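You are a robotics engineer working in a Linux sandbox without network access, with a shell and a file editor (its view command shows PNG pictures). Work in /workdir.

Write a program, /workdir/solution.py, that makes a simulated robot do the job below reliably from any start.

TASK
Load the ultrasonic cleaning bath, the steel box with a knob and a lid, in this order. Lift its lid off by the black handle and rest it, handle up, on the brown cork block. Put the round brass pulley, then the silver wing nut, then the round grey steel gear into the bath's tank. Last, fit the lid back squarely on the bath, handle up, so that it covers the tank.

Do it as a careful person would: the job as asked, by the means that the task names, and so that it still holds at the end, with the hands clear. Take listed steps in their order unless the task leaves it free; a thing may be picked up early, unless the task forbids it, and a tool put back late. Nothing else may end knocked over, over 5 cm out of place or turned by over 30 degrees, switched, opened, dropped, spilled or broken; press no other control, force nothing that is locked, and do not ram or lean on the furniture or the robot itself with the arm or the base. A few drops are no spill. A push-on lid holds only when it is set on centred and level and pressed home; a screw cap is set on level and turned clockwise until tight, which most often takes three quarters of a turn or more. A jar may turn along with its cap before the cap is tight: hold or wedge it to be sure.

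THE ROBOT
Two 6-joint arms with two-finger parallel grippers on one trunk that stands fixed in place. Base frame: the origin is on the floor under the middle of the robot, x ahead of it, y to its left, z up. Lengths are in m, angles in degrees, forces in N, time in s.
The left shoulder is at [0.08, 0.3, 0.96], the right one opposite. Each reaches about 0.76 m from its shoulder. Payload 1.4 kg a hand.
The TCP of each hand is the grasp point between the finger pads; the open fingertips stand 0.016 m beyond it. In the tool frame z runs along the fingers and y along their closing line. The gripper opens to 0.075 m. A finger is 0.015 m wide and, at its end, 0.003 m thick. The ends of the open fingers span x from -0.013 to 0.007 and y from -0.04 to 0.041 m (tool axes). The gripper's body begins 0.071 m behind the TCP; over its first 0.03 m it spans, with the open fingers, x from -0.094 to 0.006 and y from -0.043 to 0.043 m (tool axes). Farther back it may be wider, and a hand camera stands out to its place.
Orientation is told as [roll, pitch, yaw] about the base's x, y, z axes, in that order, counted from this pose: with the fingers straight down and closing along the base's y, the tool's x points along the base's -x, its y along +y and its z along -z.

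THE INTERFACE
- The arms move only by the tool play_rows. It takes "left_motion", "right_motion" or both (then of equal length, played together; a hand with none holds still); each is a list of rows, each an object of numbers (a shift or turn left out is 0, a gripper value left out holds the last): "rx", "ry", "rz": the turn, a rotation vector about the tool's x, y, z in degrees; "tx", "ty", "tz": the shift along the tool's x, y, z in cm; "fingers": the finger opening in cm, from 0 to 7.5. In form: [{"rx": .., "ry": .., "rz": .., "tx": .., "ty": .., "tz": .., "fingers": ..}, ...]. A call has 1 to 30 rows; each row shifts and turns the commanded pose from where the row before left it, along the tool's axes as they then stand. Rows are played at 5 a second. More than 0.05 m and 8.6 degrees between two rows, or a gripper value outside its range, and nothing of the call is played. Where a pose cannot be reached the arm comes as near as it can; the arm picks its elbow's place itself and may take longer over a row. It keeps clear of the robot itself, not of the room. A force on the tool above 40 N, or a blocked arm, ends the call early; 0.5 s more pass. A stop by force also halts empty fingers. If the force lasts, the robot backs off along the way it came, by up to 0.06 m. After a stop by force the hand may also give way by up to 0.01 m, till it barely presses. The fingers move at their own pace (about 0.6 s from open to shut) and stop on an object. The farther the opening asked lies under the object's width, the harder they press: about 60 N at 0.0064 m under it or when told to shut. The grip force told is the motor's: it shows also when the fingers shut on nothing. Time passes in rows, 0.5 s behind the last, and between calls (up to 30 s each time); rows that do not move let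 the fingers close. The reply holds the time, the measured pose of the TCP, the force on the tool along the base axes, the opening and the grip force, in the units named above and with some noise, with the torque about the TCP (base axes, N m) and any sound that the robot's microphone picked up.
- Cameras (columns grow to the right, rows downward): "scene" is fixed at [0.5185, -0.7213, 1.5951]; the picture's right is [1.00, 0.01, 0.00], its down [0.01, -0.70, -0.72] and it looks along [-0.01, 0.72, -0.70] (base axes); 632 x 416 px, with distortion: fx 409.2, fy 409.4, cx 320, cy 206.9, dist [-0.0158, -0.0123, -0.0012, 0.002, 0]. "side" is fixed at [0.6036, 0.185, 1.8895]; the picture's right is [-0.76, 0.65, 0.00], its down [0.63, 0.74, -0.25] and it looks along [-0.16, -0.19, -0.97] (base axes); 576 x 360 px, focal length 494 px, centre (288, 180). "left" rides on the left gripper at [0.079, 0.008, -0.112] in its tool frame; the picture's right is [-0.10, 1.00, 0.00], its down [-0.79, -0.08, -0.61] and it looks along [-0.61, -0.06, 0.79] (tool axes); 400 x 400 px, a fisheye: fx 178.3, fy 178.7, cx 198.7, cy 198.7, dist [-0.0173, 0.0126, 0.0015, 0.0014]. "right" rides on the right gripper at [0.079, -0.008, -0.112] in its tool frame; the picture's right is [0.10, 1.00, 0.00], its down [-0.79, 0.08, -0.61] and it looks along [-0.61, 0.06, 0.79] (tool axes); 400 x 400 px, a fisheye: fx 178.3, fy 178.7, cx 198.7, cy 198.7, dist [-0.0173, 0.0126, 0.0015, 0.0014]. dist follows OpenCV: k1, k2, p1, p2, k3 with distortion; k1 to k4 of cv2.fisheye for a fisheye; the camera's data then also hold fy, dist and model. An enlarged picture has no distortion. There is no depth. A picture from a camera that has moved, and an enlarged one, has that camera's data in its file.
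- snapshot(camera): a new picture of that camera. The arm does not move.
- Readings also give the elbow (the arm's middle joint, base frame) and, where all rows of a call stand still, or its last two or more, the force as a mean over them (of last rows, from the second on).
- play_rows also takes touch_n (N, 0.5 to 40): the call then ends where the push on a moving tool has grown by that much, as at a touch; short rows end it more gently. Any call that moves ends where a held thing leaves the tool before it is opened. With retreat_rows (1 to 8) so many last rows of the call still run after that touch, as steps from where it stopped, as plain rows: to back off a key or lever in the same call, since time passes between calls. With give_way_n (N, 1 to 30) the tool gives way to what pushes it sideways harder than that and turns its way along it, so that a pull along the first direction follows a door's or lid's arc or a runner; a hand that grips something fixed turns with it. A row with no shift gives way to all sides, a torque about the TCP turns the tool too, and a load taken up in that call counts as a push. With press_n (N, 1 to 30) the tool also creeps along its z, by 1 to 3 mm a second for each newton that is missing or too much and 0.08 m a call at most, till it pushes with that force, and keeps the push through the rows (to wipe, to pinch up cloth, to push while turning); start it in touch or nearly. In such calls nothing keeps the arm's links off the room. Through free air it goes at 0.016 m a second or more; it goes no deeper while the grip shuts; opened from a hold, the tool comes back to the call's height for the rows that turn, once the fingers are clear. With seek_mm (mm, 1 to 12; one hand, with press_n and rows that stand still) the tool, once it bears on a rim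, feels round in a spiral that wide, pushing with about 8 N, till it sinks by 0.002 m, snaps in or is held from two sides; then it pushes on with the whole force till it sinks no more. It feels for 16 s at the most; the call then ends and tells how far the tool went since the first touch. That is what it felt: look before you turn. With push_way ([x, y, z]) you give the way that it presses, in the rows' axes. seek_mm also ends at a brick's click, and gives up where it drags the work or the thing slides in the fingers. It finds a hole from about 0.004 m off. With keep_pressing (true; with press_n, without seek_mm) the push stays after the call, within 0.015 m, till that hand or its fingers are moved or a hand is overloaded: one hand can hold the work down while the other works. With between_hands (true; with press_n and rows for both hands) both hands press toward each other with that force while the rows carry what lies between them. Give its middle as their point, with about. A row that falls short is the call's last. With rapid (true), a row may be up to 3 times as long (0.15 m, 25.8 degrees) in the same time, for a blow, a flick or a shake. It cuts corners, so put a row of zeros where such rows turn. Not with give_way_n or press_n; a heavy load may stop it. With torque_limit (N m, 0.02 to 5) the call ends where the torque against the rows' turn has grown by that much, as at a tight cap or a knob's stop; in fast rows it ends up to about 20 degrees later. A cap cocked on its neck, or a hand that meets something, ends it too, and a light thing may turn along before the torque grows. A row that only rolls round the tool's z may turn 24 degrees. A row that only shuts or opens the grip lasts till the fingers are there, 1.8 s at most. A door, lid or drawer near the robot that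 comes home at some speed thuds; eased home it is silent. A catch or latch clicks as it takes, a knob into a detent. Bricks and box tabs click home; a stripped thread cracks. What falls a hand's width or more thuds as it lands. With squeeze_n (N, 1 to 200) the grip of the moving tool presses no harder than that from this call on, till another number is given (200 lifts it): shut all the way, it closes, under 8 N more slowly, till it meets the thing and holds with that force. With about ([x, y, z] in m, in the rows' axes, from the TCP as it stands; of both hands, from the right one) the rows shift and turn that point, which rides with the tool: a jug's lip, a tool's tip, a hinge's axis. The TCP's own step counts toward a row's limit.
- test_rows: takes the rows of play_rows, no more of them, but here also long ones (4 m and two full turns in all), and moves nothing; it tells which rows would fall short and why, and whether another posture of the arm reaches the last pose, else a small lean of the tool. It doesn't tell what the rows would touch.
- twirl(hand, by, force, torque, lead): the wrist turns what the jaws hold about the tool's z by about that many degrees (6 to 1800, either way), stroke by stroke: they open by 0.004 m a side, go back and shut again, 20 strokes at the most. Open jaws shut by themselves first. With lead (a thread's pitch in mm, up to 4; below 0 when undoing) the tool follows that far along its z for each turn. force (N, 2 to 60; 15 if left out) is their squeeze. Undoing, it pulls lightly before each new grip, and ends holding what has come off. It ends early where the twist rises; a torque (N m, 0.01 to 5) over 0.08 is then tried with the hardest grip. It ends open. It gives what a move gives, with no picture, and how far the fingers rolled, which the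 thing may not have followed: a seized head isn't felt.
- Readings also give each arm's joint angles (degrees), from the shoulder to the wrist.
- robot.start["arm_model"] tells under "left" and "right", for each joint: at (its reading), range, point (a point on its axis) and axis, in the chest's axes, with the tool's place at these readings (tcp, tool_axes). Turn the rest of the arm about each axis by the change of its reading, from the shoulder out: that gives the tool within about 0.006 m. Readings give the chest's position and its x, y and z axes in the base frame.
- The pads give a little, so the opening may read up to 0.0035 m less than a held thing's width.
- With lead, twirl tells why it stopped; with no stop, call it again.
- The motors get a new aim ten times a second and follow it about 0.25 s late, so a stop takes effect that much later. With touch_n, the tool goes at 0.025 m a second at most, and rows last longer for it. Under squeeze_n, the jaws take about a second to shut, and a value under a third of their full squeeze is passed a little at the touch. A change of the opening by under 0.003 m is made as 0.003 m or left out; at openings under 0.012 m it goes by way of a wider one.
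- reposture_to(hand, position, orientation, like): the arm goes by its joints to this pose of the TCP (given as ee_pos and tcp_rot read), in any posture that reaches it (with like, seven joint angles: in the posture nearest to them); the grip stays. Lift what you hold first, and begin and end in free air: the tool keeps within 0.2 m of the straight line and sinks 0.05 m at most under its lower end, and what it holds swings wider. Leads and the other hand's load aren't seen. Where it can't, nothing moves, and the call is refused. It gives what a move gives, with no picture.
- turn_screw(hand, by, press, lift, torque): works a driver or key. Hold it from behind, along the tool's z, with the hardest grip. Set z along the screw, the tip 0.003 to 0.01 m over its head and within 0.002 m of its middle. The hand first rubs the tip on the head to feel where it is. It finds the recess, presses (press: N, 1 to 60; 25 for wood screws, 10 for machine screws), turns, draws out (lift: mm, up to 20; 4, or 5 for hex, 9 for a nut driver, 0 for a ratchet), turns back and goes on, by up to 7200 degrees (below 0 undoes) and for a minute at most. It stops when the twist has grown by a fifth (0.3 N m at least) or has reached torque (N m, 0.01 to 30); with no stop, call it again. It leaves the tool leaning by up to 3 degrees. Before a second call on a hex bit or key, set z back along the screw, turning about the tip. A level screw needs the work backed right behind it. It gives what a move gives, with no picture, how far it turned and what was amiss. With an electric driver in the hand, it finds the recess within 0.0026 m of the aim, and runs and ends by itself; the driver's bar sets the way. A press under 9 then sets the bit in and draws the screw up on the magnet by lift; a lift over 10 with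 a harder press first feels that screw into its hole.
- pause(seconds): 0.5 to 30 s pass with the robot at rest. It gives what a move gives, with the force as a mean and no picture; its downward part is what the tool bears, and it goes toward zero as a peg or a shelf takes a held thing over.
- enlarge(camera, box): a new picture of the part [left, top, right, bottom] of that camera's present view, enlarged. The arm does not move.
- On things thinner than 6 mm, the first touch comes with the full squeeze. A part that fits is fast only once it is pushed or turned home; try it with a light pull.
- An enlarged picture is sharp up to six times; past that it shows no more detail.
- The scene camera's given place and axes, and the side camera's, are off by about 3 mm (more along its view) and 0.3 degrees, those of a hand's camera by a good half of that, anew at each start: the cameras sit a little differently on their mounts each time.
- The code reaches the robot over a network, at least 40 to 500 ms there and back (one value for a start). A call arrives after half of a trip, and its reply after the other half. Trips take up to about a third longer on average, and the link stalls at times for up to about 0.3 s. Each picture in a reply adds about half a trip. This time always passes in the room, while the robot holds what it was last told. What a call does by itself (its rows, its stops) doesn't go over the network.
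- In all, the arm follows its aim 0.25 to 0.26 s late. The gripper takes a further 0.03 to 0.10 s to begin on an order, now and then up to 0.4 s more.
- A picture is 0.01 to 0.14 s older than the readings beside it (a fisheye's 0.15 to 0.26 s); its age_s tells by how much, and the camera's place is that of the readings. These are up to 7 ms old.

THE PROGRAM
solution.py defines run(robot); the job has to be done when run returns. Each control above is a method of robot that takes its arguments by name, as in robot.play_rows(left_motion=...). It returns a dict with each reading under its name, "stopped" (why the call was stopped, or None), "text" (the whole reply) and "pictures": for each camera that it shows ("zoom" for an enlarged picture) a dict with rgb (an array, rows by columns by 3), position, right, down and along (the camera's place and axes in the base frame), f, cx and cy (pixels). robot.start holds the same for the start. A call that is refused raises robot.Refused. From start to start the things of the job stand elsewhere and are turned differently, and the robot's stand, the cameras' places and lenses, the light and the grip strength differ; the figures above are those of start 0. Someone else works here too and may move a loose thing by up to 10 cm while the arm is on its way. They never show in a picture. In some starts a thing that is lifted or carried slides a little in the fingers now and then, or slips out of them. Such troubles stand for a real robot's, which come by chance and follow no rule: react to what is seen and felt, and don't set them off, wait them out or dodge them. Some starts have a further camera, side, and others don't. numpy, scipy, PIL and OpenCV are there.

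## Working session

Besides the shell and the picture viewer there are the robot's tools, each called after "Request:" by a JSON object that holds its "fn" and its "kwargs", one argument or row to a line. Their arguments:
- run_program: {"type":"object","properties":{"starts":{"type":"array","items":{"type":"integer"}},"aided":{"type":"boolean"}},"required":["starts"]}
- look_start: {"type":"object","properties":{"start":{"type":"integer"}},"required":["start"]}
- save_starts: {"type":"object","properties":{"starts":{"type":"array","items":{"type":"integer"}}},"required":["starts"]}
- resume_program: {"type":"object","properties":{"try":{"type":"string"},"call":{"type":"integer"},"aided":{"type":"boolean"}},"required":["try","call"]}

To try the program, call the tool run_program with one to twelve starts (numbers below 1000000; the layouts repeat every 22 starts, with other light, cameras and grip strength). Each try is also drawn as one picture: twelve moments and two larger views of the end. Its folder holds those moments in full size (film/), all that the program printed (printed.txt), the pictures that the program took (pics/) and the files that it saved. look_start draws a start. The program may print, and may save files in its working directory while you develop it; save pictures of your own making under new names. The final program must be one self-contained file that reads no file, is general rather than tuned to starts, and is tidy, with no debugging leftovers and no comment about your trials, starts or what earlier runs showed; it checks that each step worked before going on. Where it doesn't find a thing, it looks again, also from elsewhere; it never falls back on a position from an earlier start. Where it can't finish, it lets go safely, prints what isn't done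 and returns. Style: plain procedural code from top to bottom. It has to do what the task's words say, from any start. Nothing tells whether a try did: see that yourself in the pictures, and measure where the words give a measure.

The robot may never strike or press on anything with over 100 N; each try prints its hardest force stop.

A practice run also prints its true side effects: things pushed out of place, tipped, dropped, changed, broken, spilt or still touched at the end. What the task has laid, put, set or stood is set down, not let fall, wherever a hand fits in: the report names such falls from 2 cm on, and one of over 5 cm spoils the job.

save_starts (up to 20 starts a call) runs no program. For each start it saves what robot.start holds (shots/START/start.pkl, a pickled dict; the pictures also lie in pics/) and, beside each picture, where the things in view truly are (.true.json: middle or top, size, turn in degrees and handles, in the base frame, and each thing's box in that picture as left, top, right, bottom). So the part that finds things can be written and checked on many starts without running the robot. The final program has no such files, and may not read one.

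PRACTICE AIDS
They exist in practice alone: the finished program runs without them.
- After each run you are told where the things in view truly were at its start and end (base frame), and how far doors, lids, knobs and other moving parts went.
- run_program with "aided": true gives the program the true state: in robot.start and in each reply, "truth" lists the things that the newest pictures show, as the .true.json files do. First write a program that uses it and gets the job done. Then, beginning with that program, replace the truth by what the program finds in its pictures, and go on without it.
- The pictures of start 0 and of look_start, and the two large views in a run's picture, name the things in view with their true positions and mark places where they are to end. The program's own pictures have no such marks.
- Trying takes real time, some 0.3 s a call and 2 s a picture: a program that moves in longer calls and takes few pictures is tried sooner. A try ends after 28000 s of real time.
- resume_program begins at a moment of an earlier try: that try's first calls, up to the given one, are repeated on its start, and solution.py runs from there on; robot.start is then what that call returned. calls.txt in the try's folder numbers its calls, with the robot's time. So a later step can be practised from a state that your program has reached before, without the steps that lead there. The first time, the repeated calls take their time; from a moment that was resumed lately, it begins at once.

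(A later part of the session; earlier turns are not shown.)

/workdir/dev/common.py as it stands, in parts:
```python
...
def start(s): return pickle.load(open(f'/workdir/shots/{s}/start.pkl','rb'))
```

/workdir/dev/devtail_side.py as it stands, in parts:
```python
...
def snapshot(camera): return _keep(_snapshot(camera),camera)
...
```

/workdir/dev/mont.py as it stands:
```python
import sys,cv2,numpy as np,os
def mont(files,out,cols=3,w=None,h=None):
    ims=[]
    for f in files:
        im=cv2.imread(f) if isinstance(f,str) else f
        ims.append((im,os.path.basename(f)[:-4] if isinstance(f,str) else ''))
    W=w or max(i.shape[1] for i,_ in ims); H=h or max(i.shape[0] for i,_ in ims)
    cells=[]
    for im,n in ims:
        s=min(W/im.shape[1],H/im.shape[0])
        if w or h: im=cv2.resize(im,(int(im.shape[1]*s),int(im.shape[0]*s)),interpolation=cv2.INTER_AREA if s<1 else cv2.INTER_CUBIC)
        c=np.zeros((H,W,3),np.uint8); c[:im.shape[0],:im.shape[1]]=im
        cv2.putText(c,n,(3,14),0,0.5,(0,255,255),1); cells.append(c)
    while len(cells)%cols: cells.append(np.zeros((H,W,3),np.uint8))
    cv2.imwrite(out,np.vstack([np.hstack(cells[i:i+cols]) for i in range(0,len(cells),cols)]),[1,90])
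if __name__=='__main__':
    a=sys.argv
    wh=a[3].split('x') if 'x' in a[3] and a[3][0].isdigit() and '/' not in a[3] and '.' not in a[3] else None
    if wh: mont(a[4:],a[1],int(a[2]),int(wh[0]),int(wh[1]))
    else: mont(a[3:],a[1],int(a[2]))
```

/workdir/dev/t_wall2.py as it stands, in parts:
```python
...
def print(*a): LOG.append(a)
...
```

Request:
{"fn": "resume_program", "kwargs": {
  "try": "044_start291",
  "call": 221,
  "aided": true
}}

```text
start 291: the program crashed; ended at 533 s after 1 calls; force stops 0; side effects: bath lid is still touched; picture: runs/046_start291/film.png
truly, at the start (base frame, m): bath lid middle [0.513, 0.092, 0.976], turned 177.0 degrees; sanding block middle [0.463, 0.355, 0.795], turned -116.0 degrees; brass pulley middle [0.634, -0.351, 0.79], turned 116.0 degrees; wing nut middle [0.47, -0.168, 0.79], turned 141.0 degrees; steel gear middle [0.527, -0.247, 0.789], turned -94.0 degrees; ultrasonic bath middle [0.512, 0.08, 0.87], turned 177.0 degrees; ultrasonic bath power button middle [0.423, 0.176, 0.806], slid to -0.0 (shut 0.0, open 0.002); ultrasonic bath timer knob middle [0.484, 0.178, 0.812], turned to 0.0 degrees (shut 0.0, open 270.0); bath cord middle [0.534, -0.07, 0.798]; bath plug middle [0.649, -0.1, 0.8], turned -90.0 degrees; digital scale tare button middle [0.709, -0.23, 0.799], slid to -0.0 (shut 0.0, open 0.002); job card middle [0.705, -0.435, 0.781], turned -96.0 degrees; large screwdriver middle [0.544, 0.643, 0.792], turned -112.0 degrees; t-handle key middle [0.595, 0.585, 0.784], turned -35.0 degrees; brass bar middle [0.745, 0.296, 0.791], turned 86.0 degrees; aluminium bar middle [0.745, 0.339, 0.791], turned 87.0 degrees
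truly, at the end (base frame, m): bath lid middle [0.473, 0.359, 0.826], turned 179.0 degrees; sanding block middle [0.464, 0.355, 0.795], turned -116.0 degrees; brass pulley middle [0.435, 0.117, 0.85], turned 127.0 degrees; steel gear middle [0.468, 0.112, 0.856], turned -43.0 degrees; ultrasonic bath middle [0.512, 0.08, 0.87], turned 177.0 degrees; ultrasonic bath timer knob middle [0.484, 0.178, 0.812], turned to 0.0 degrees (shut 0.0, open 270.0); ultrasonic bath power button middle [0.423, 0.176, 0.806], slid to -0.0 (shut 0.0, open 0.002); t-handle key middle [0.595, 0.585, 0.784], turned -35.0 degrees; large screwdriver middle [0.544, 0.643, 0.792], turned -112.0 degrees; sheet offcut middle [0.696, 0.505, 0.781], turned -90.0 degrees; aluminium bar middle [0.745, 0.339, 0.791], turned 87.0 degrees; brass bar middle [0.745, 0.296, 0.791], turned 86.0 degrees; bar tray middle [0.745, 0.297, 0.785], turned -90.0 degrees; spacer tube middle [0.726, 0.502, 0.787], turned -117.0 degrees; black lever middle [0.605, 0.652, 0.787], turned -162.0 degrees; emery stick middle [0.691, 0.095, 0.785], turned 85.0 degrees
truly, parts that move: ultrasonic bath power button slides from 0 (shut) to 2 (open) mm: -0 at the start, -0 to -0 on the way, -0 at the end; ultrasonic bath timer knob turns from 0 (shut) to 270 (open) degrees: 0 at the start, 0 to 0 on the way, 0 at the end; digital scale tare button slides from 0 (shut) to 2 (open) mm: -0 at the start, -0 to -0 on the way, -0 at the end; feed handwheel turns from 0 (shut) to 360 (open) degrees: 0 at the start, 0 to 0 on the way, 0 at the end; tailstock handwheel turns from 0 (shut) to 360 (open) degrees: -0 at the start, -0 to -0 on the way, -0 at the end; drill lever turns from 0 (shut) to 72 (open) degrees: -0 at the start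, -0 to -0 on the way, -0 at the end; drill switch turns from 0 (shut) to 24 (open) degrees: 0 at the start, 0 to 0 on the way, 0 at the end; drill quill slides from 0 (shut) to 36 (open) mm: -0 at the start, -0 to -0 on the way, -0 at the end
532.7 None [0.4681, 0.3595, 0.8313] [-0.2, -39.1, -4.5] 0.0074 54.7 [0.6, 0.5, 2.4] [([0.473, 0.359, 0.826], 179.0, 0, [[0.473, 0.359, 0.836]])]
Traceback (most recent call last):
  File "solution.py", line 13, in run
    show(robot.snapshot(camera='left'))
    ~~~~^^^^^^^^^^^^^^^^^^^^^^^^^^^^^^^
  File "solution.py", line 6, in show
    print(r['time_s'], r['stopped'], r['left_ee_pos'], r['left_tcp_rot'], r['left_gripper_width'], r['left_grasp_force'], r['left_contact_force'],
          ~^^^^^^^^^^
KeyError: 'time_s'
```

```bash
cd /workdir; cat > solution.py <<'E'
import numpy as np
from scipy.spatial.transform import Rotation
DOWN = np.diag([-1., 1, -1])
def show(r, s):
    lid = [t for t in s.get('truth', []) if t['name'] == 'bath lid']
    print(r['time_s'], r['stopped'], r['left_ee_pos'], r['left_tcp_rot'], r['left_gripper_width'], r['left_grasp_force'], r['left_contact_force'],
          [(t['centre'], t['yaw'], t.get('tilt'), t['handles']) for t in lid])
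def run(robot):
    s = robot.start
    R = Rotation.from_euler('xyz', s['left_tcp_rot'], degrees=True).as_matrix() @ DOWN
    up = R.T @ [0, 0, 1.0]
    show(s, robot.snapshot(camera='left'))
    for k in range(10):
        r = robot.play_rows(left_motion=[dict(tx=up[0], ty=up[1], tz=up[2])] * 2)
        show(r, robot.snapshot(camera='left'))
        if r['stopped']:
            break
E
```

```text
(no output)
```

Request:
{"fn": "resume_program", "kwargs": {
  "try": "044_start291",
  "call": 221,
  "aided": true
}}

```text
start 291: the program ran to its end; ended at 550 s after 21 calls; force stops 0; side effects: bath lid is still touched; picture: runs/047_start291/film.png
truly, at the start (base frame, m): bath lid middle [0.513, 0.092, 0.976], turned 177.0 degrees; sanding block middle [0.463, 0.355, 0.795], turned -116.0 degrees; brass pulley middle [0.634, -0.351, 0.79], turned 116.0 degrees; wing nut middle [0.47, -0.168, 0.79], turned 141.0 degrees; steel gear middle [0.527, -0.247, 0.789], turned -94.0 degrees; ultrasonic bath middle [0.512, 0.08, 0.87], turned 177.0 degrees; ultrasonic bath power button middle [0.423, 0.176, 0.806], slid to -0.0 (shut 0.0, open 0.002); ultrasonic bath timer knob middle [0.484, 0.178, 0.812], turned to 0.0 degrees (shut 0.0, open 270.0); bath cord middle [0.534, -0.07, 0.798]; bath plug middle [0.649, -0.1, 0.8], turned -90.0 degrees; digital scale tare button middle [0.709, -0.23, 0.799], slid to -0.0 (shut 0.0, open 0.002); job card middle [0.705, -0.435, 0.781], turned -96.0 degrees; large screwdriver middle [0.544, 0.643, 0.792], turned -112.0 degrees; t-handle key middle [0.595, 0.585, 0.784], turned -35.0 degrees; brass bar middle [0.745, 0.296, 0.791], turned 86.0 degrees; aluminium bar middle [0.745, 0.339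, 0.791], turned 87.0 degrees
truly, at the end (base frame, m): bath lid middle [0.466, 0.359, 1.006], turned 179.0 degrees; sanding block middle [0.464, 0.355, 0.795], turned -116.0 degrees; bath top [0.512, 0.08, 0.84], turned 177.0 degrees; ultrasonic bath middle [0.512, 0.08, 0.87], turned 177.0 degrees; ultrasonic bath timer knob middle [0.484, 0.178, 0.812], turned to 0.0 degrees (shut 0.0, open 270.0); large screwdriver middle [0.544, 0.643, 0.792], turned -112.0 degrees; t-handle key middle [0.595, 0.585, 0.784], turned -35.0 degrees; aluminium bar middle [0.745, 0.339, 0.791], turned 87.0 degrees; sheet offcut middle [0.696, 0.505, 0.781], turned -90.0 degrees; brass bar middle [0.745, 0.296, 0.791], turned 86.0 degrees; bar tray middle [0.745, 0.297, 0.785], turned -90.0 degrees; spacer tube middle [0.726, 0.502, 0.787], turned -117.0 degrees; black lever middle [0.605, 0.652, 0.787], turned -162.0 degrees; emery stick middle [0.691, 0.095, 0.785], turned 85.0 degrees; ball-peen hammer middle [0.766, 0.512, 0.791], turned -124.0 degrees; small screwdriver middle [0.539, 0.706, 0.786], turned -128.0 degrees
truly, parts that move: ultrasonic bath power button slides from 0 (shut) to 2 (open) mm: -0 at the start, -0 to -0 on the way, -0 at the end; ultrasonic bath timer knob turns from 0 (shut) to 270 (open) degrees: 0 at the start, 0 to 0 on the way, 0 at the end; digital scale tare button slides from 0 (shut) to 2 (open) mm: -0 at the start, -0 to -0 on the way, -0 at the end
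532.7 None [0.4681, 0.3595, 0.8313] [-0.2, -39.1, -4.5] 0.0074 54.7 [0.6, 0.5, 2.4] [([0.473, 0.359, 0.826], 179.0, 0, [[0.473, 0.359, 0.836]])]
534.4 None [0.4582, 0.3577, 0.8354] [-1.1, -36.7, -4.0] 0.0074 55.1 [-2.6, -1.0, -4.6] [([0.462, 0.357, 0.828], 179.0, 3, [[0.462, 0.357, 0.839]])]
536.1 None [0.4557, 0.3569, 0.8534] [-1.3, -35.9, -3.9] 0.0074 54.8 [1.9, -0.7, -4.3] [([0.46, 0.357, 0.846], 179.0, 3, [[0.46, 0.357, 0.856]])]
537.9 None [0.4565, 0.3575, 0.8734] [-1.3, -35.8, -3.8] 0.0074 55.5 [-0.4, -0.2, -5.1] [([0.461, 0.357, 0.866], 179.0, 4, [[0.461, 0.357, 0.876]])]
539.6 None [0.4576, 0.3571, 0.8927] [-1.3, -35.8, -3.8] 0.0074 55.1 [-0.7, -0.2, -4.8] [([0.462, 0.357, 0.885], 179.0, 4, [[0.462, 0.357, 0.895]])]
541.3 None [0.4574, 0.3573, 0.9128] [-1.3, -35.8, -3.8] 0.0074 54.5 [-1.1, -0.5, -5.5] [([0.462, 0.357, 0.905], 179.0, 4, [[0.463, 0.357, 0.915]])]
543.0 None [0.4588, 0.358, 0.932] [-1.3, -35.8, -3.7] 0.0074 54.9 [-0.3, -1.1, -6.0] [([0.463, 0.357, 0.924], 179.0, 4, [[0.464, 0.358, 0.934]])]
544.7 None [0.4594, 0.3577, 0.9517] [-1.3, -35.7, -3.8] 0.0074 54.7 [0.2, -0.4, -4.3] [([0.464, 0.358, 0.944], 179.0, 4, [[0.465, 0.358, 0.954]])]
546.4 None [0.4598, 0.3581, 0.9717] [-1.3, -35.7, -3.7] 0.0074 55.1 [-3.7, -1.5, -6.2] [([0.465, 0.358, 0.964], 179.0, 4, [[0.465, 0.358, 0.974]])]
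548.1 None [0.4608, 0.3582, 0.9919] [-1.3, -35.7, -3.7] 0.0074 54.9 [-0.8, -0.9, -5.2] [([0.466, 0.359, 0.984], 179.0, 4, [[0.467, 0.359, 0.994]])]
549.9 None [0.4619, 0.3585, 1.0139] [-1.2, -36.0, -3.7] 0.0074 55.2 [-2.8, -1.5, -6.5] [([0.466, 0.359, 1.006], 179.0, 3, [[0.467, 0.359, 1.016]])]
```

```bash
cd /workdir; cp dev/final_v5.py solution.py; for d in runs/*_start253 runs/*_start261 runs/*_start262 runs/*_start264 runs/*_start293; do echo $d $(wc -l < $d/calls.txt) $(grep -c reposture $d/calls.txt) $(grep reposture $d/calls.txt | tr '\n' ';') $(tail -1 $d/printed.txt); done; grep -n "def plan_lid" -A48 src/g_plan.py; grep -n "def carry_poses" -A16 src/g_plan.py
```

```text
runs/029_start253 226 1 193 435.0 s reposture_to; Done.
runs/029_start261 332 1 41 101.4 s reposture_to; Done.
runs/030_start261 44 0 {'left_ee_pos': [0.5694, -0.0147, 0.9997], 'left_tcp_rot': [32.8, -44.6, -113.1], 'left_gripper_width': 0.0072, 'left_grasp_force': 57.4, 'left_contact_force': [1.7, 0.1, 1.6], 'stopped': None}
runs/031_start261 75 1 41 100.9 s reposture_to; {'left_ee_pos': [0.5628, -0.0113, 1.0121], 'left_tcp_rot': [39.7, -41.1, -117.1], 'left_gripper_width': 0.0068, 'left_grasp_force': 57.4, 'left_contact_force': [-5.7, 3.2, -0.4], 'stopped': None}
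runs/032_start262 271 1 211 491.5 s reposture_to; Done.
runs/032_start264 284 0 Done.
runs/037_start264 303 1 238 570.9 s reposture_to; Done.
runs/044_start293 239 1 12 31.5 s reposture_to; Done.
40:def plan_lid(arm, source, support, spare):
41-    """A grip on the handle, and a pose for the lid on the support, that the arm can go between.
42-
43-    spare is how far the lid may lie along and across the support from its middle; with none, it also lies square.
44-    """
45-    hand, boxes = hand_balls(LID_OPENING), obstacles(BENCH + 0.01, ('lid',))
46-    lid = rectangle(0.131, 0.084, 0, 0.015)
47-    plate = [((0, 0, -0.05), 0, (0.131, 0.084, 0.05))]
48-
49-    def unpack(x):
50-        sideways, forwards, back, along, across, yaw = x.T
51-        grip_R, upright = (leaning(np.pi * np.round(back), sideways, lean) for lean in (forwards, 0))
52-        lower_corner = np.where(forwards[:, None] > 0, [0.004, 0, 0.016], [-0.012, 0, 0.016])
53-        grip_p = HANDLE_HEIGHT * Z - np.einsum('nij,nj->ni', grip_R, lower_corner) + 0.012 * upright @ Z
54-        yaw = source[3] + yaw
55-        yaw = yaw if any(spare) else support[3] + np.pi * np.round((yaw - support[3]) / np.pi)
56-        middle = support[:3] + np.c_[along * spare[0], across * spare[1], 0 * along] @ turn(Z, support[3]).T
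57-        return grip_p, grip_R, np.c_[middle, yaw, 0 * yaw, 0 * yaw]
58-
59-    def score(x, _):
60-        grip_p, grip_R, target = unpack(x)
61-        p, R = poses(carry_poses(source, target)[:, ::3])
62-        hand_p, hand_R = p + np.einsum('nkij,nj->nki', R, grip_p), R @ grip_R[:, None]
63-        ends_p, ends_R = hand_p[:, [0, -1]], hand_R[:, [0, -1]]
64-        q = inverse(arm, np.hstack([hand_p, ends_p + stand_off(ends_R)[1]]), np.hstack([hand_R, ends_R]))
65-        on_lid = (gaps(place(hand[:, :3], grip_p, grip_R), plate) - hand[:, 3]).min(-1)
66-        room = np.minimum(clearance(arm, q, hand, boxes).min(-1), np.minimum(q - LOWEST, HIGHEST - q).min((1, 2)) * 0.15)
67-        beside = gaps(place(lid, p[:, -1], R[:, -1]), boxes).min(-1) if any(spare) else 1
68-        edge = np.minimum(0.055 - np.abs(x[:, 3]) * spare[0], 0.031 - np.abs(x[:, 4]) * spare[1])
69-        least = np.minimum(np.minimum(room, 3 * on_lid + 0.01), np.minimum(beside, edge))
70-        off_middle = np.linalg.norm(x[:, 3:5] * spare, axis=1)
71-        return (np.minimum(least, 0.015) + 0.1 * (np.minimum(room, 0.025) + 3 * on_lid - off_middle)
72-                - 0.0005 * np.abs(target[:, 3] - source[3]) - 0.003 * np.abs(x[:, 0]))
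73-
74-    best, rating = optimise(score, [-1.1, -0.6, -0.49, -1, -1, -2.2], [1.1, 0.85, 1.49, 1, 1, 2.2], 5000, 300, 12)
75-    grip_p, grip_R, target = unpack(best[None])
76-    print('  lid plan', arm['name'], round(rating * 1000, 1), np.degrees(best[[0, 1, 5]]), best[3:5] * spare * 1000)  # DEV
77-    return ((grip_p[0], grip_R[0]), target[0]) if rating > 0 else None
78-
79-
80-def pick_opening(part):
81-    return min(max(part['size'] * [0.5, 1]) + 0.017, 0.06)
82-
83-
84-def plan_pick(arm, name, part):
85-    """The tool's pose with the open fingertips on the bench either side of a part; None if the arm can't get there.
86-
87-    Tool axes like those already tried in vain count for less.
88-    """
32:def carry_poses(source, target):
33-    """The lid's way, for many targets: up, across well above the bath, and down."""
34-    top = BATH_TOP + 0.035
35-    corners = np.stack([np.broadcast_to(source, target.shape)] * 2 + [target] * 2, -2)
36-    corners[..., 1:3, 2], corners[..., 1:3, 4:] = top, 0
37-    return np.concatenate([corners[..., :1, :], between(corners, 6)], -2)
38-
39-
40-def plan_lid(arm, source, support, spare):
41-    """A grip on the handle, and a pose for the lid on the support, that the arm can go between.
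42-
43-    spare is how far the lid may lie along and across the support from its middle; with none, it also lies square.
44-    """
45-    hand, boxes = hand_balls(LID_OPENING), obstacles(BENCH + 0.01, ('lid',))
46-    lid = rectangle(0.131, 0.084, 0, 0.015)
47-    plate = [((0, 0, -0.05), 0, (0.131, 0.084, 0.05))]
48-
```

```bash
cd /workdir; python3 dev/tanks.py 043; cp dev/o.jpg dev/o_t43.jpg; python3 dev/tanks.py 044; cp dev/o.jpg dev/o_t44.jpg; python3 dev/lids.py 043; cp dev/o.jpg dev/o_l43.jpg; python3 dev/lids.py 044; cp dev/o.jpg dev/o_l44.jpg; cat dev/tanks.py
```

```text
import sys,glob,json,cv2,numpy as np
sys.path.insert(0,'/workdir/dev')
from mont import mont
ims=[]
for run in sorted(glob.glob(f'/workdir/runs/{sys.argv[1]}_*')):
    fixed=[np.array(json.load(open(f))['position']) for f in glob.glob(run+'/pics/000_s*.json')]
    z=[f for f in sorted(glob.glob(run+'/pics/*_zoom.json')) if min(np.linalg.norm(json.load(open(f))['position']-p) for p in fixed)>0.05]
    im=cv2.imread(z[-1].replace('.json','.png'))
    im=(255*(im/255.)**0.75).astype(np.uint8)
    s=min(420/im.shape[1],320/im.shape[0]); im=cv2.resize(im,None,fx=s,fy=s,interpolation=cv2.INTER_AREA)
    cv2.putText(im,run.split('_')[-1],(4,18),0,0.6,(0,0,255),2); ims.append(im)
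mont(ims,'/workdir/dev/o.jpg',4,420,320)
```

View /workdir/dev/o_t43.jpg

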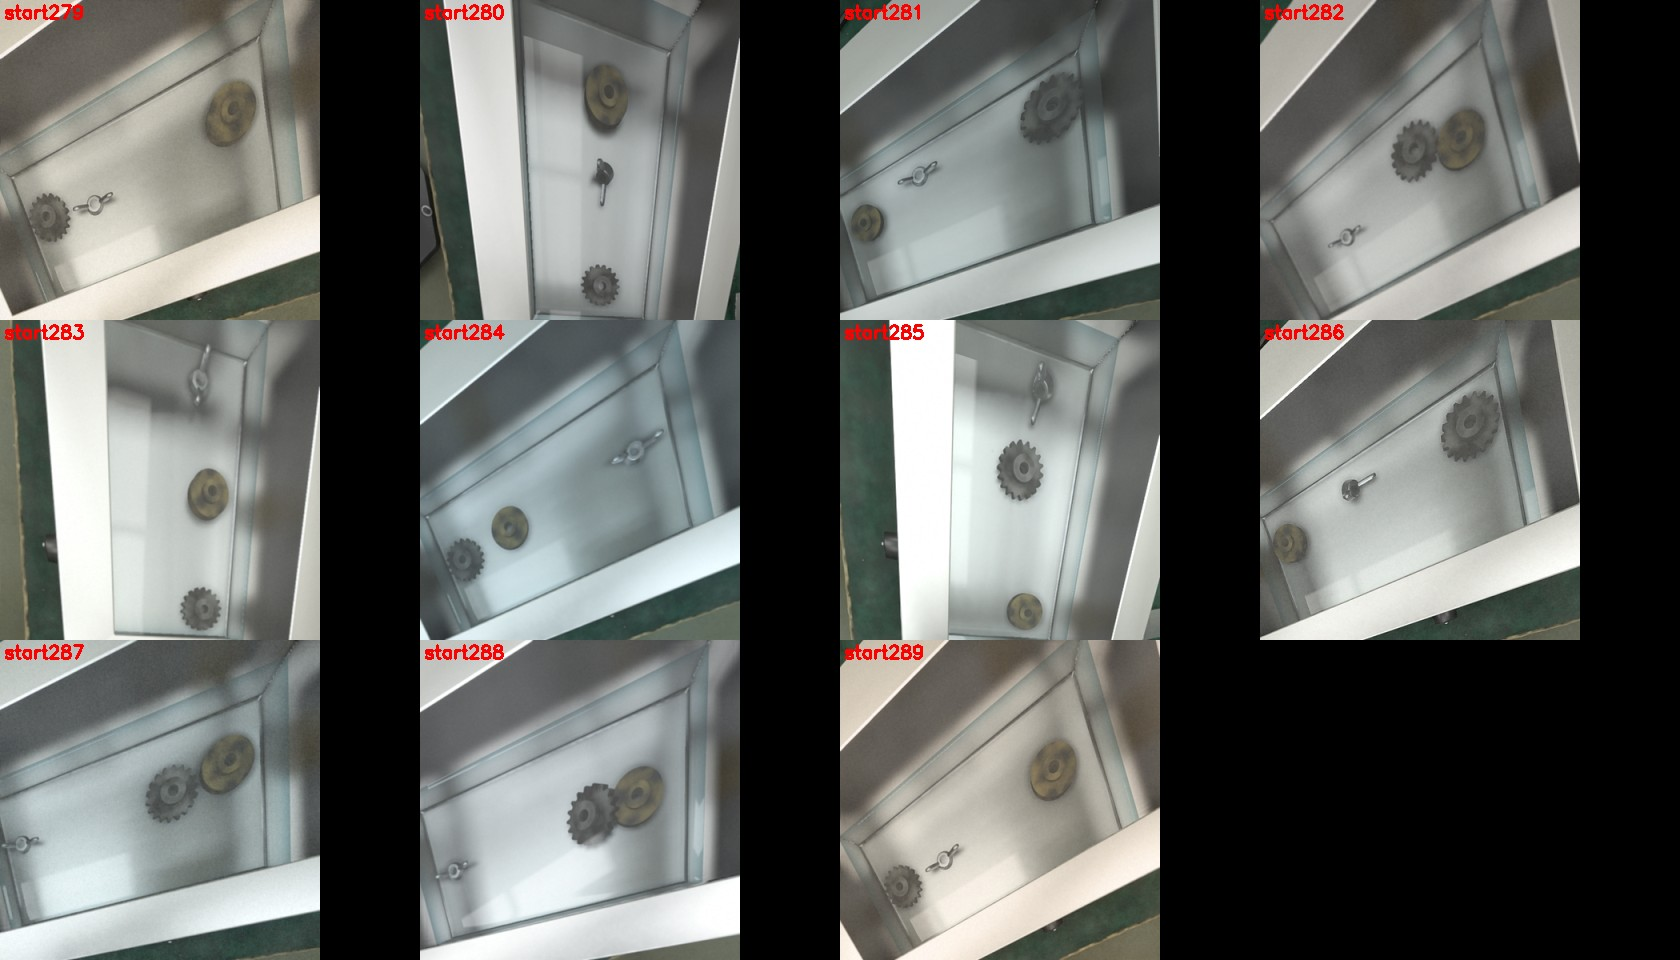

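View /workdir/dev/o_t44.jpg

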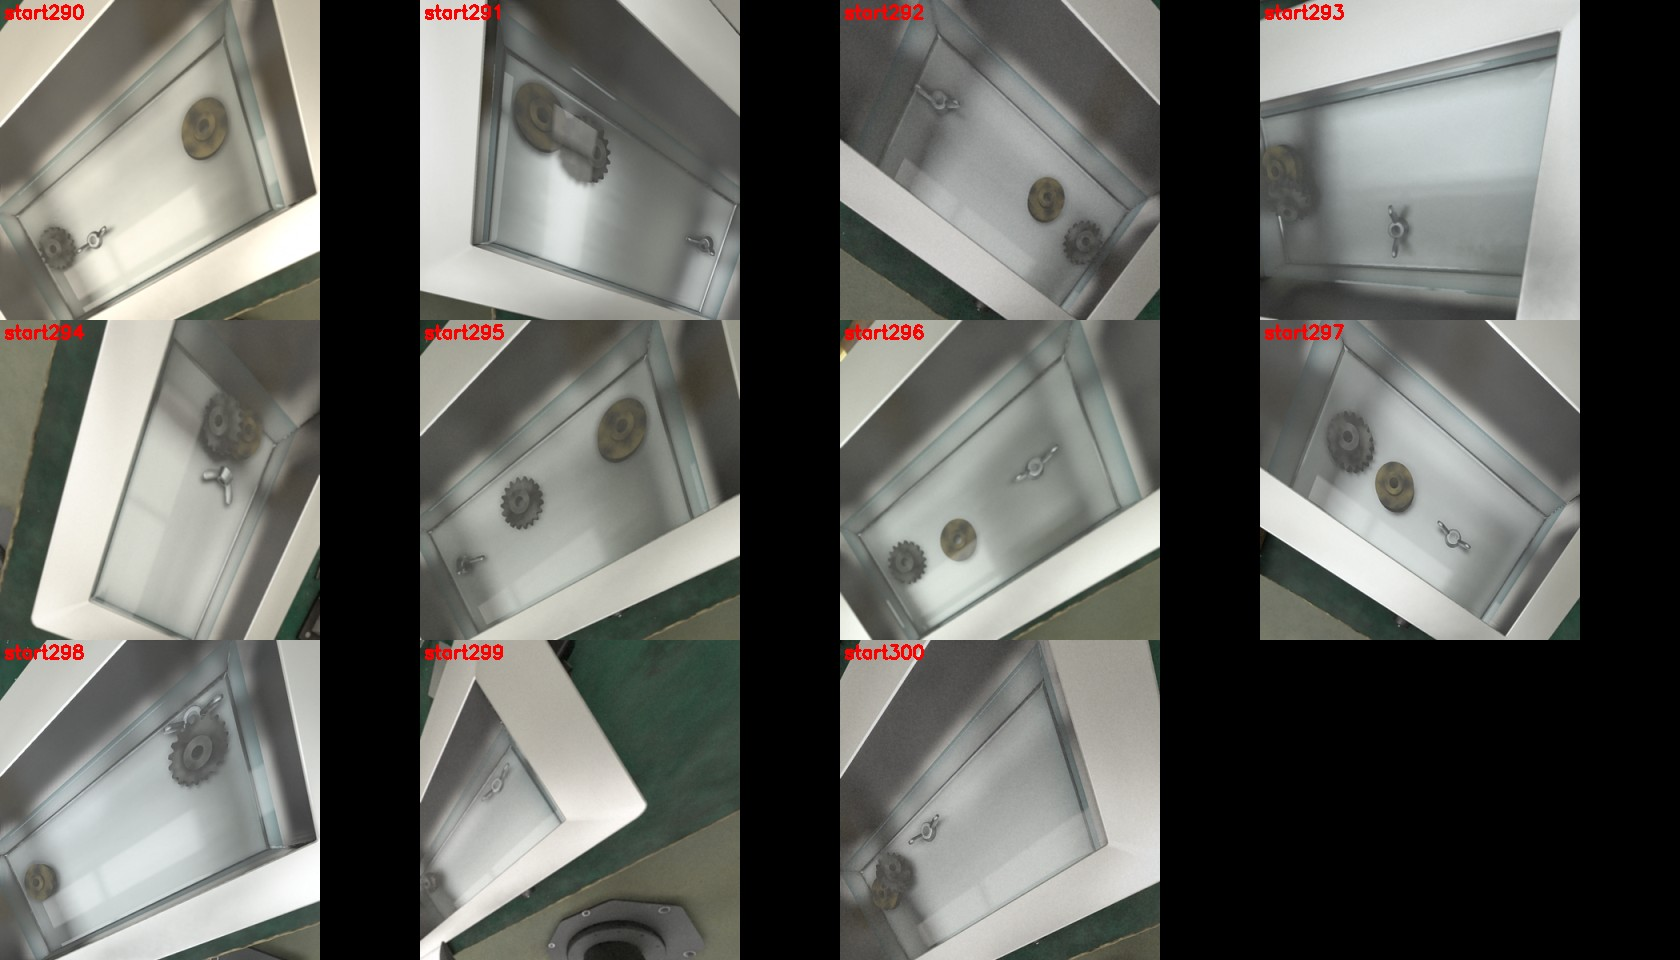

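View /workdir/dev/o_l43.jpg

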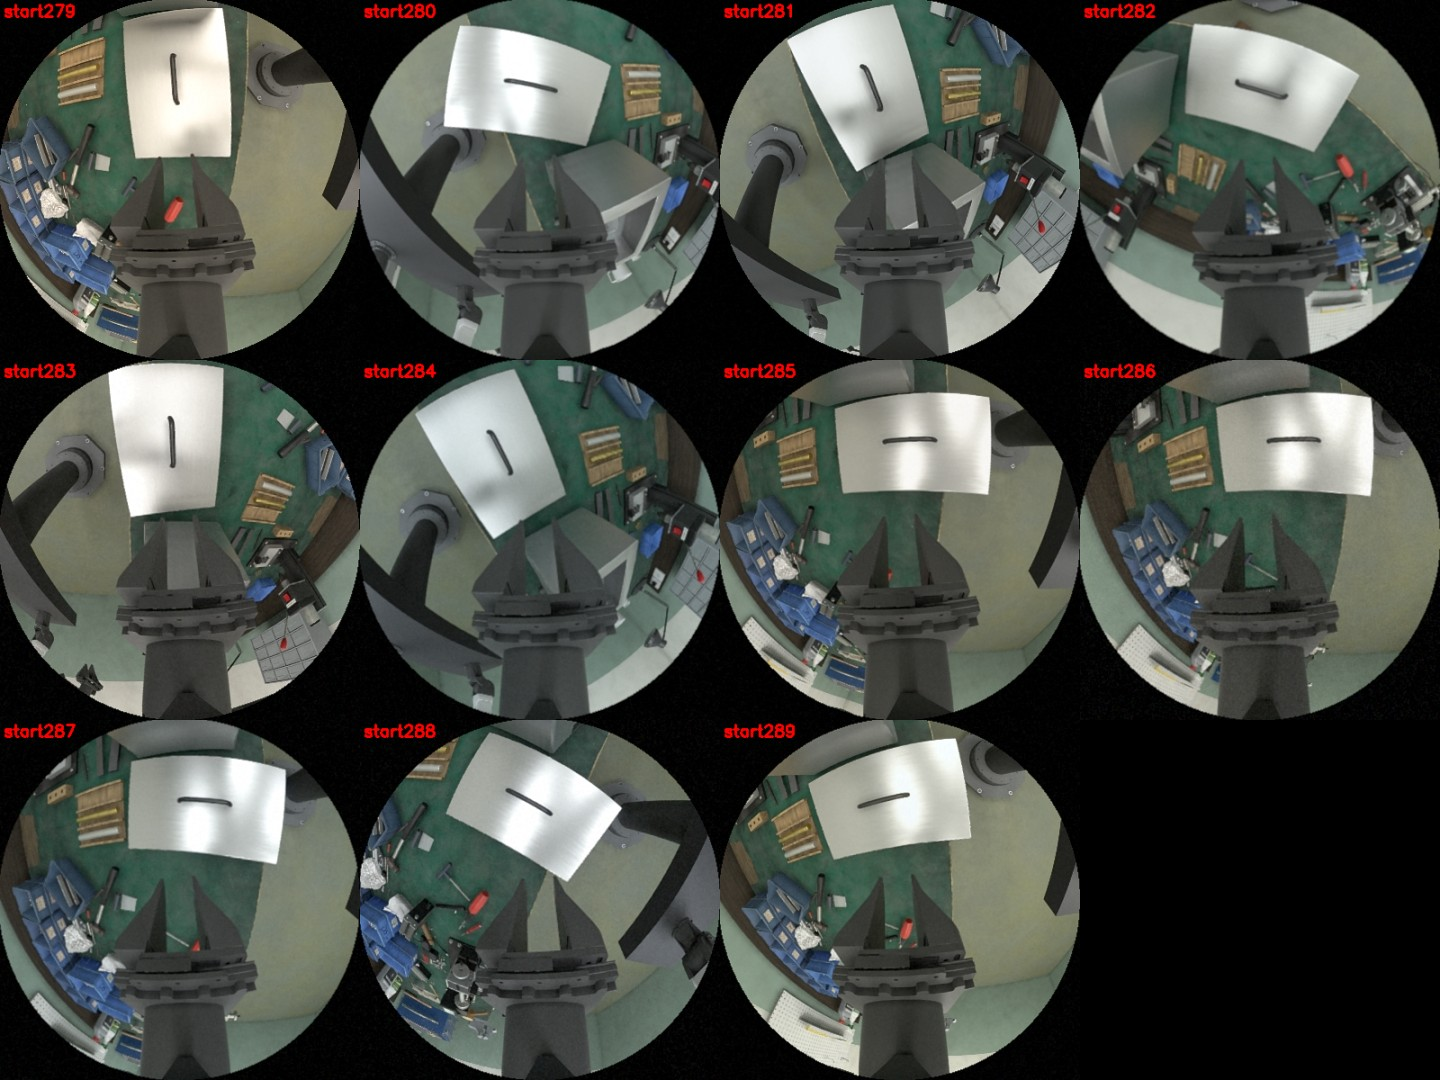

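View /workdir/dev/o_l44.jpg

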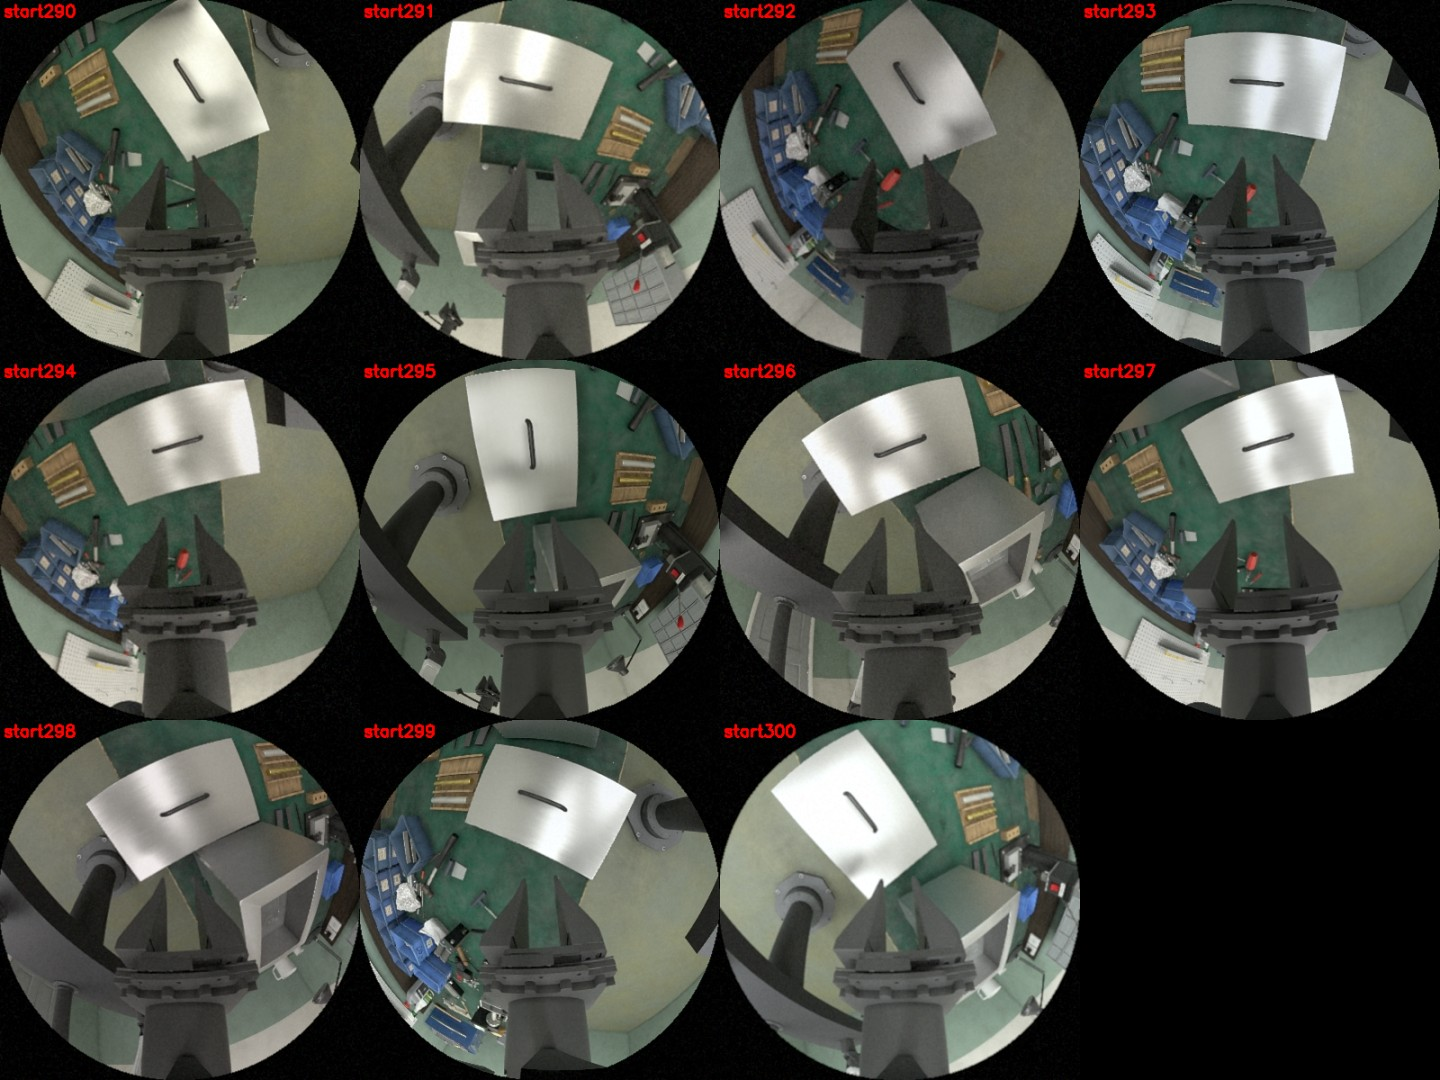

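```bash
cd /workdir; cat > dev/slips.py <<'E'
import sys,glob,json,cv2,numpy as np,re
sys.path.insert(0,'/workdir/dev')
from mont import mont
ims=[]
for run in sys.argv[1:]:
    calls=[l.split() for l in open(f'runs/{run}/calls.txt')]
    calls=[c for c in calls if c[0].isdigit()]
    k=[i for i,c in enumerate(calls) if c[-1]=='reposture_to'][0]
    n=sum(c[-1] in('snapshot','enlarge') for c in calls[:k])
    pics=[f for f in sorted(glob.glob(f'runs/{run}/pics/*.png')) if not f.split('/')[-1].startswith('000')]
    for f in pics[n-2:n+2]:
        im=cv2.imread(f); s=min(400/im.shape[1],330/im.shape[0]); im=cv2.resize(im,None,fx=s,fy=s,interpolation=cv2.INTER_AREA)
        cv2.putText(im,run.split('_')[-1]+' '+f.split('/')[-1],(4,18),0,0.6,(0,0,255),2); ims.append(im)
mont(ims,'/workdir/dev/o.jpg',4,400,330)
E
python3 dev/slips.py 029_start253 029_start261 032_start262 037_start264; cp dev/o.jpg dev/o_s.jpg
python3 - <<'E'
import sys,glob,cv2
sys.path.insert(0,'/workdir/dev')
from mont import mont
z=sorted(glob.glob('/workdir/runs/044_start299/pics/*_zoom.png'))[-12:]
ims=[]
for f in z:
    im=cv2.imread(f); s=min(400/im.shape[1],330/im.shape[0]); im=cv2.resize(im,None,fx=s,fy=s,interpolation=cv2.INTER_AREA)
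    cv2.putText(im,f.split('/')[-1],(4,18),0,0.6,(0,0,255),2); ims.append(im)
mont(ims,'/workdir/dev/o.jpg',4,400,330)
E
```

```text
(no output)
```

View /workdir/dev/o_s.jpg

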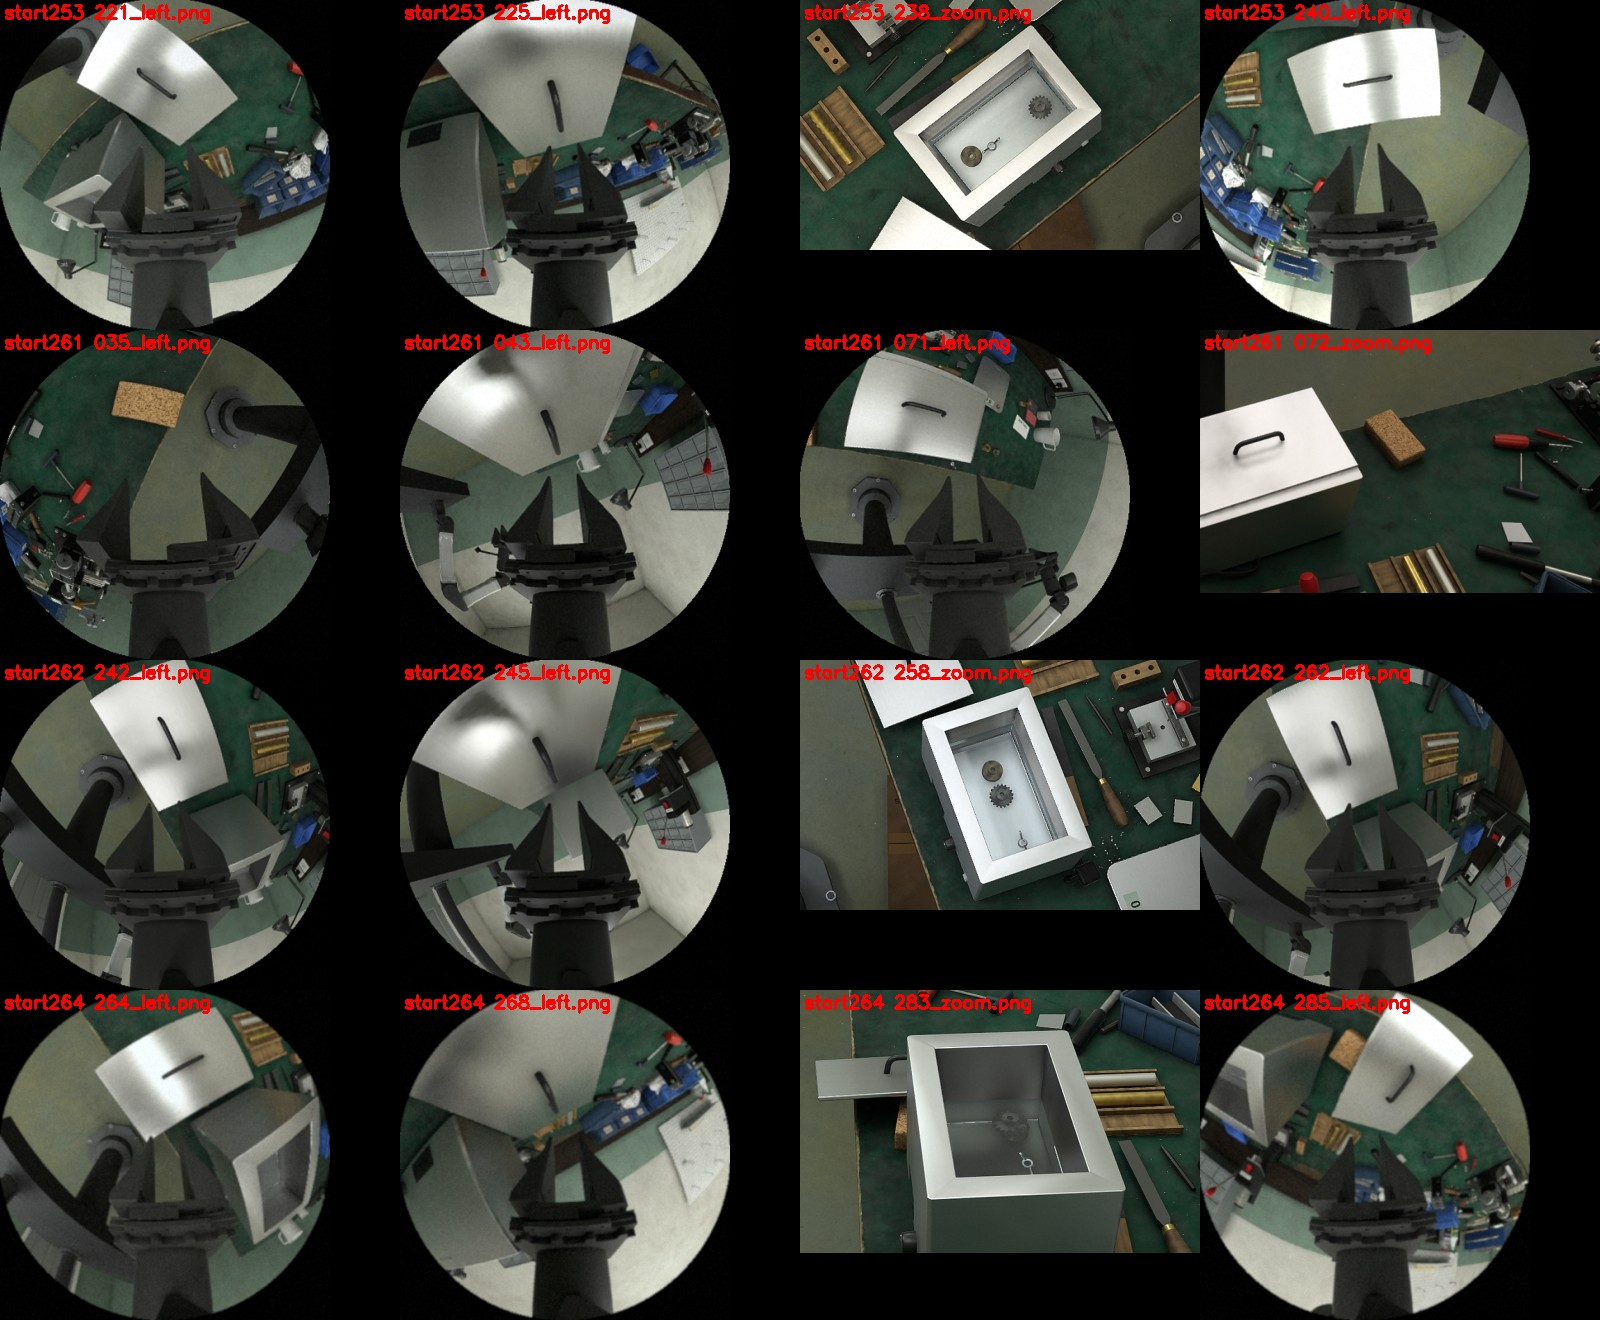

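View /workdir/dev/o.jpg

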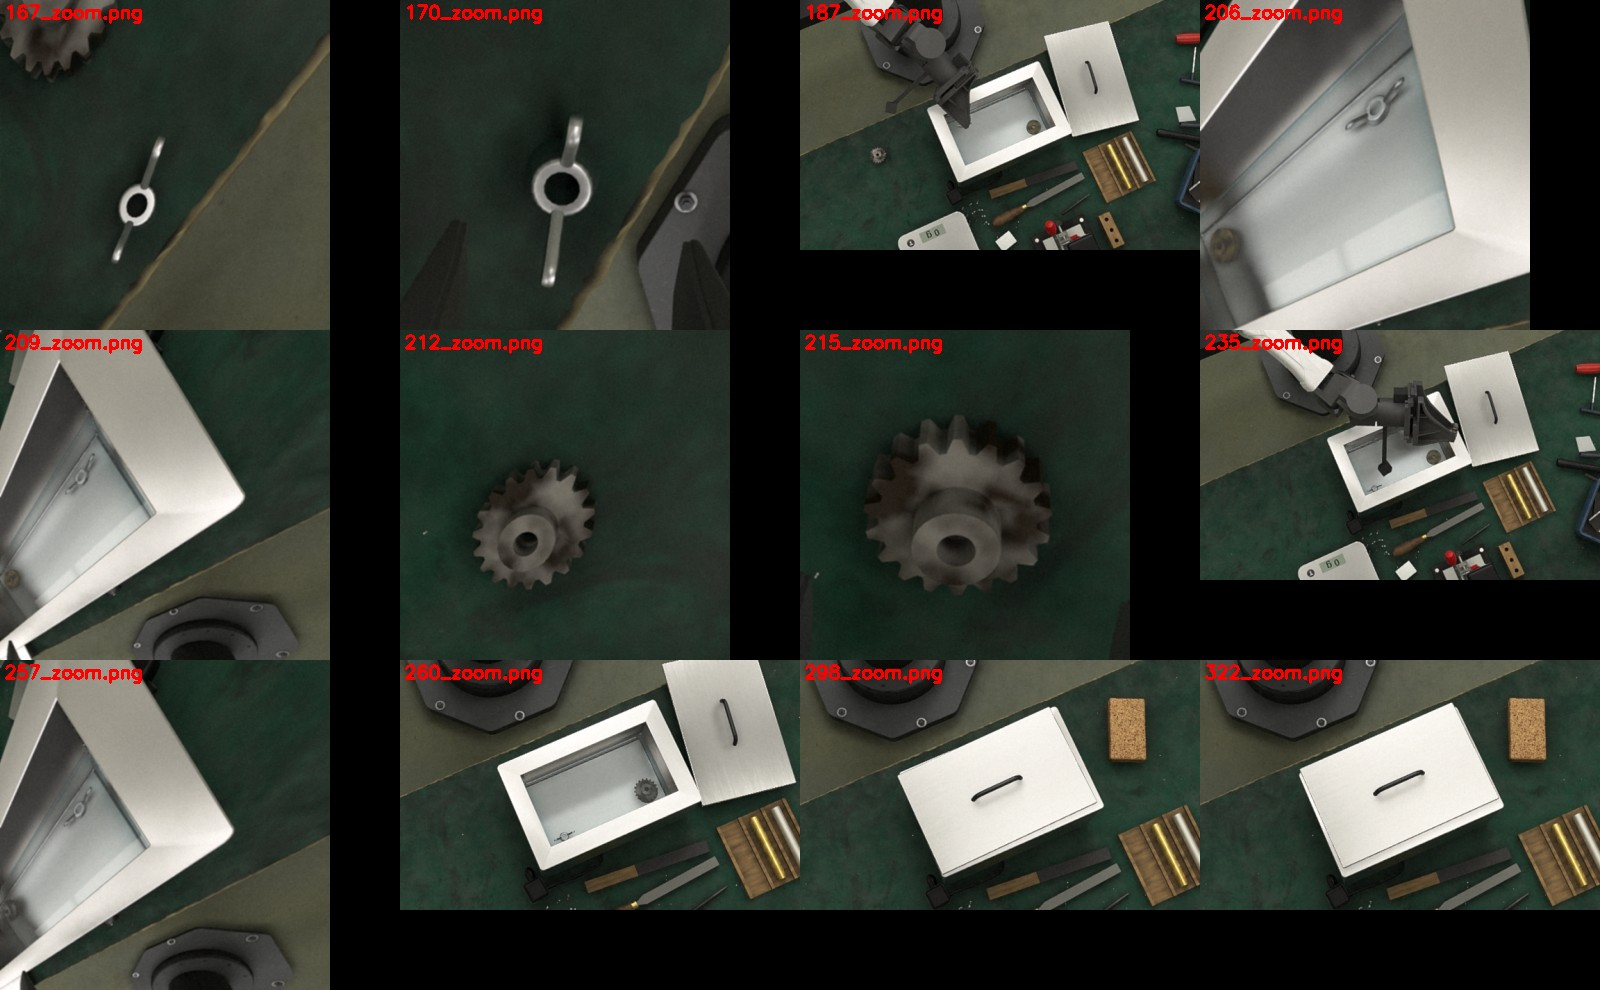

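```bash
cd /workdir; sed -n 8,15p runs/044_start293/calls.txt; cat > solution.py <<'E'
def run(robot):
    print(robot.start['text'][:900])
E
```

```text
8 21.6 s snapshot
9 25.7 s play_rows
10 26.0 s snapshot
11 30.6 s play_rows
12 31.5 s reposture_to
13 35.1 s play_rows
14 35.4 s snapshot
15 39.9 s play_rows
```

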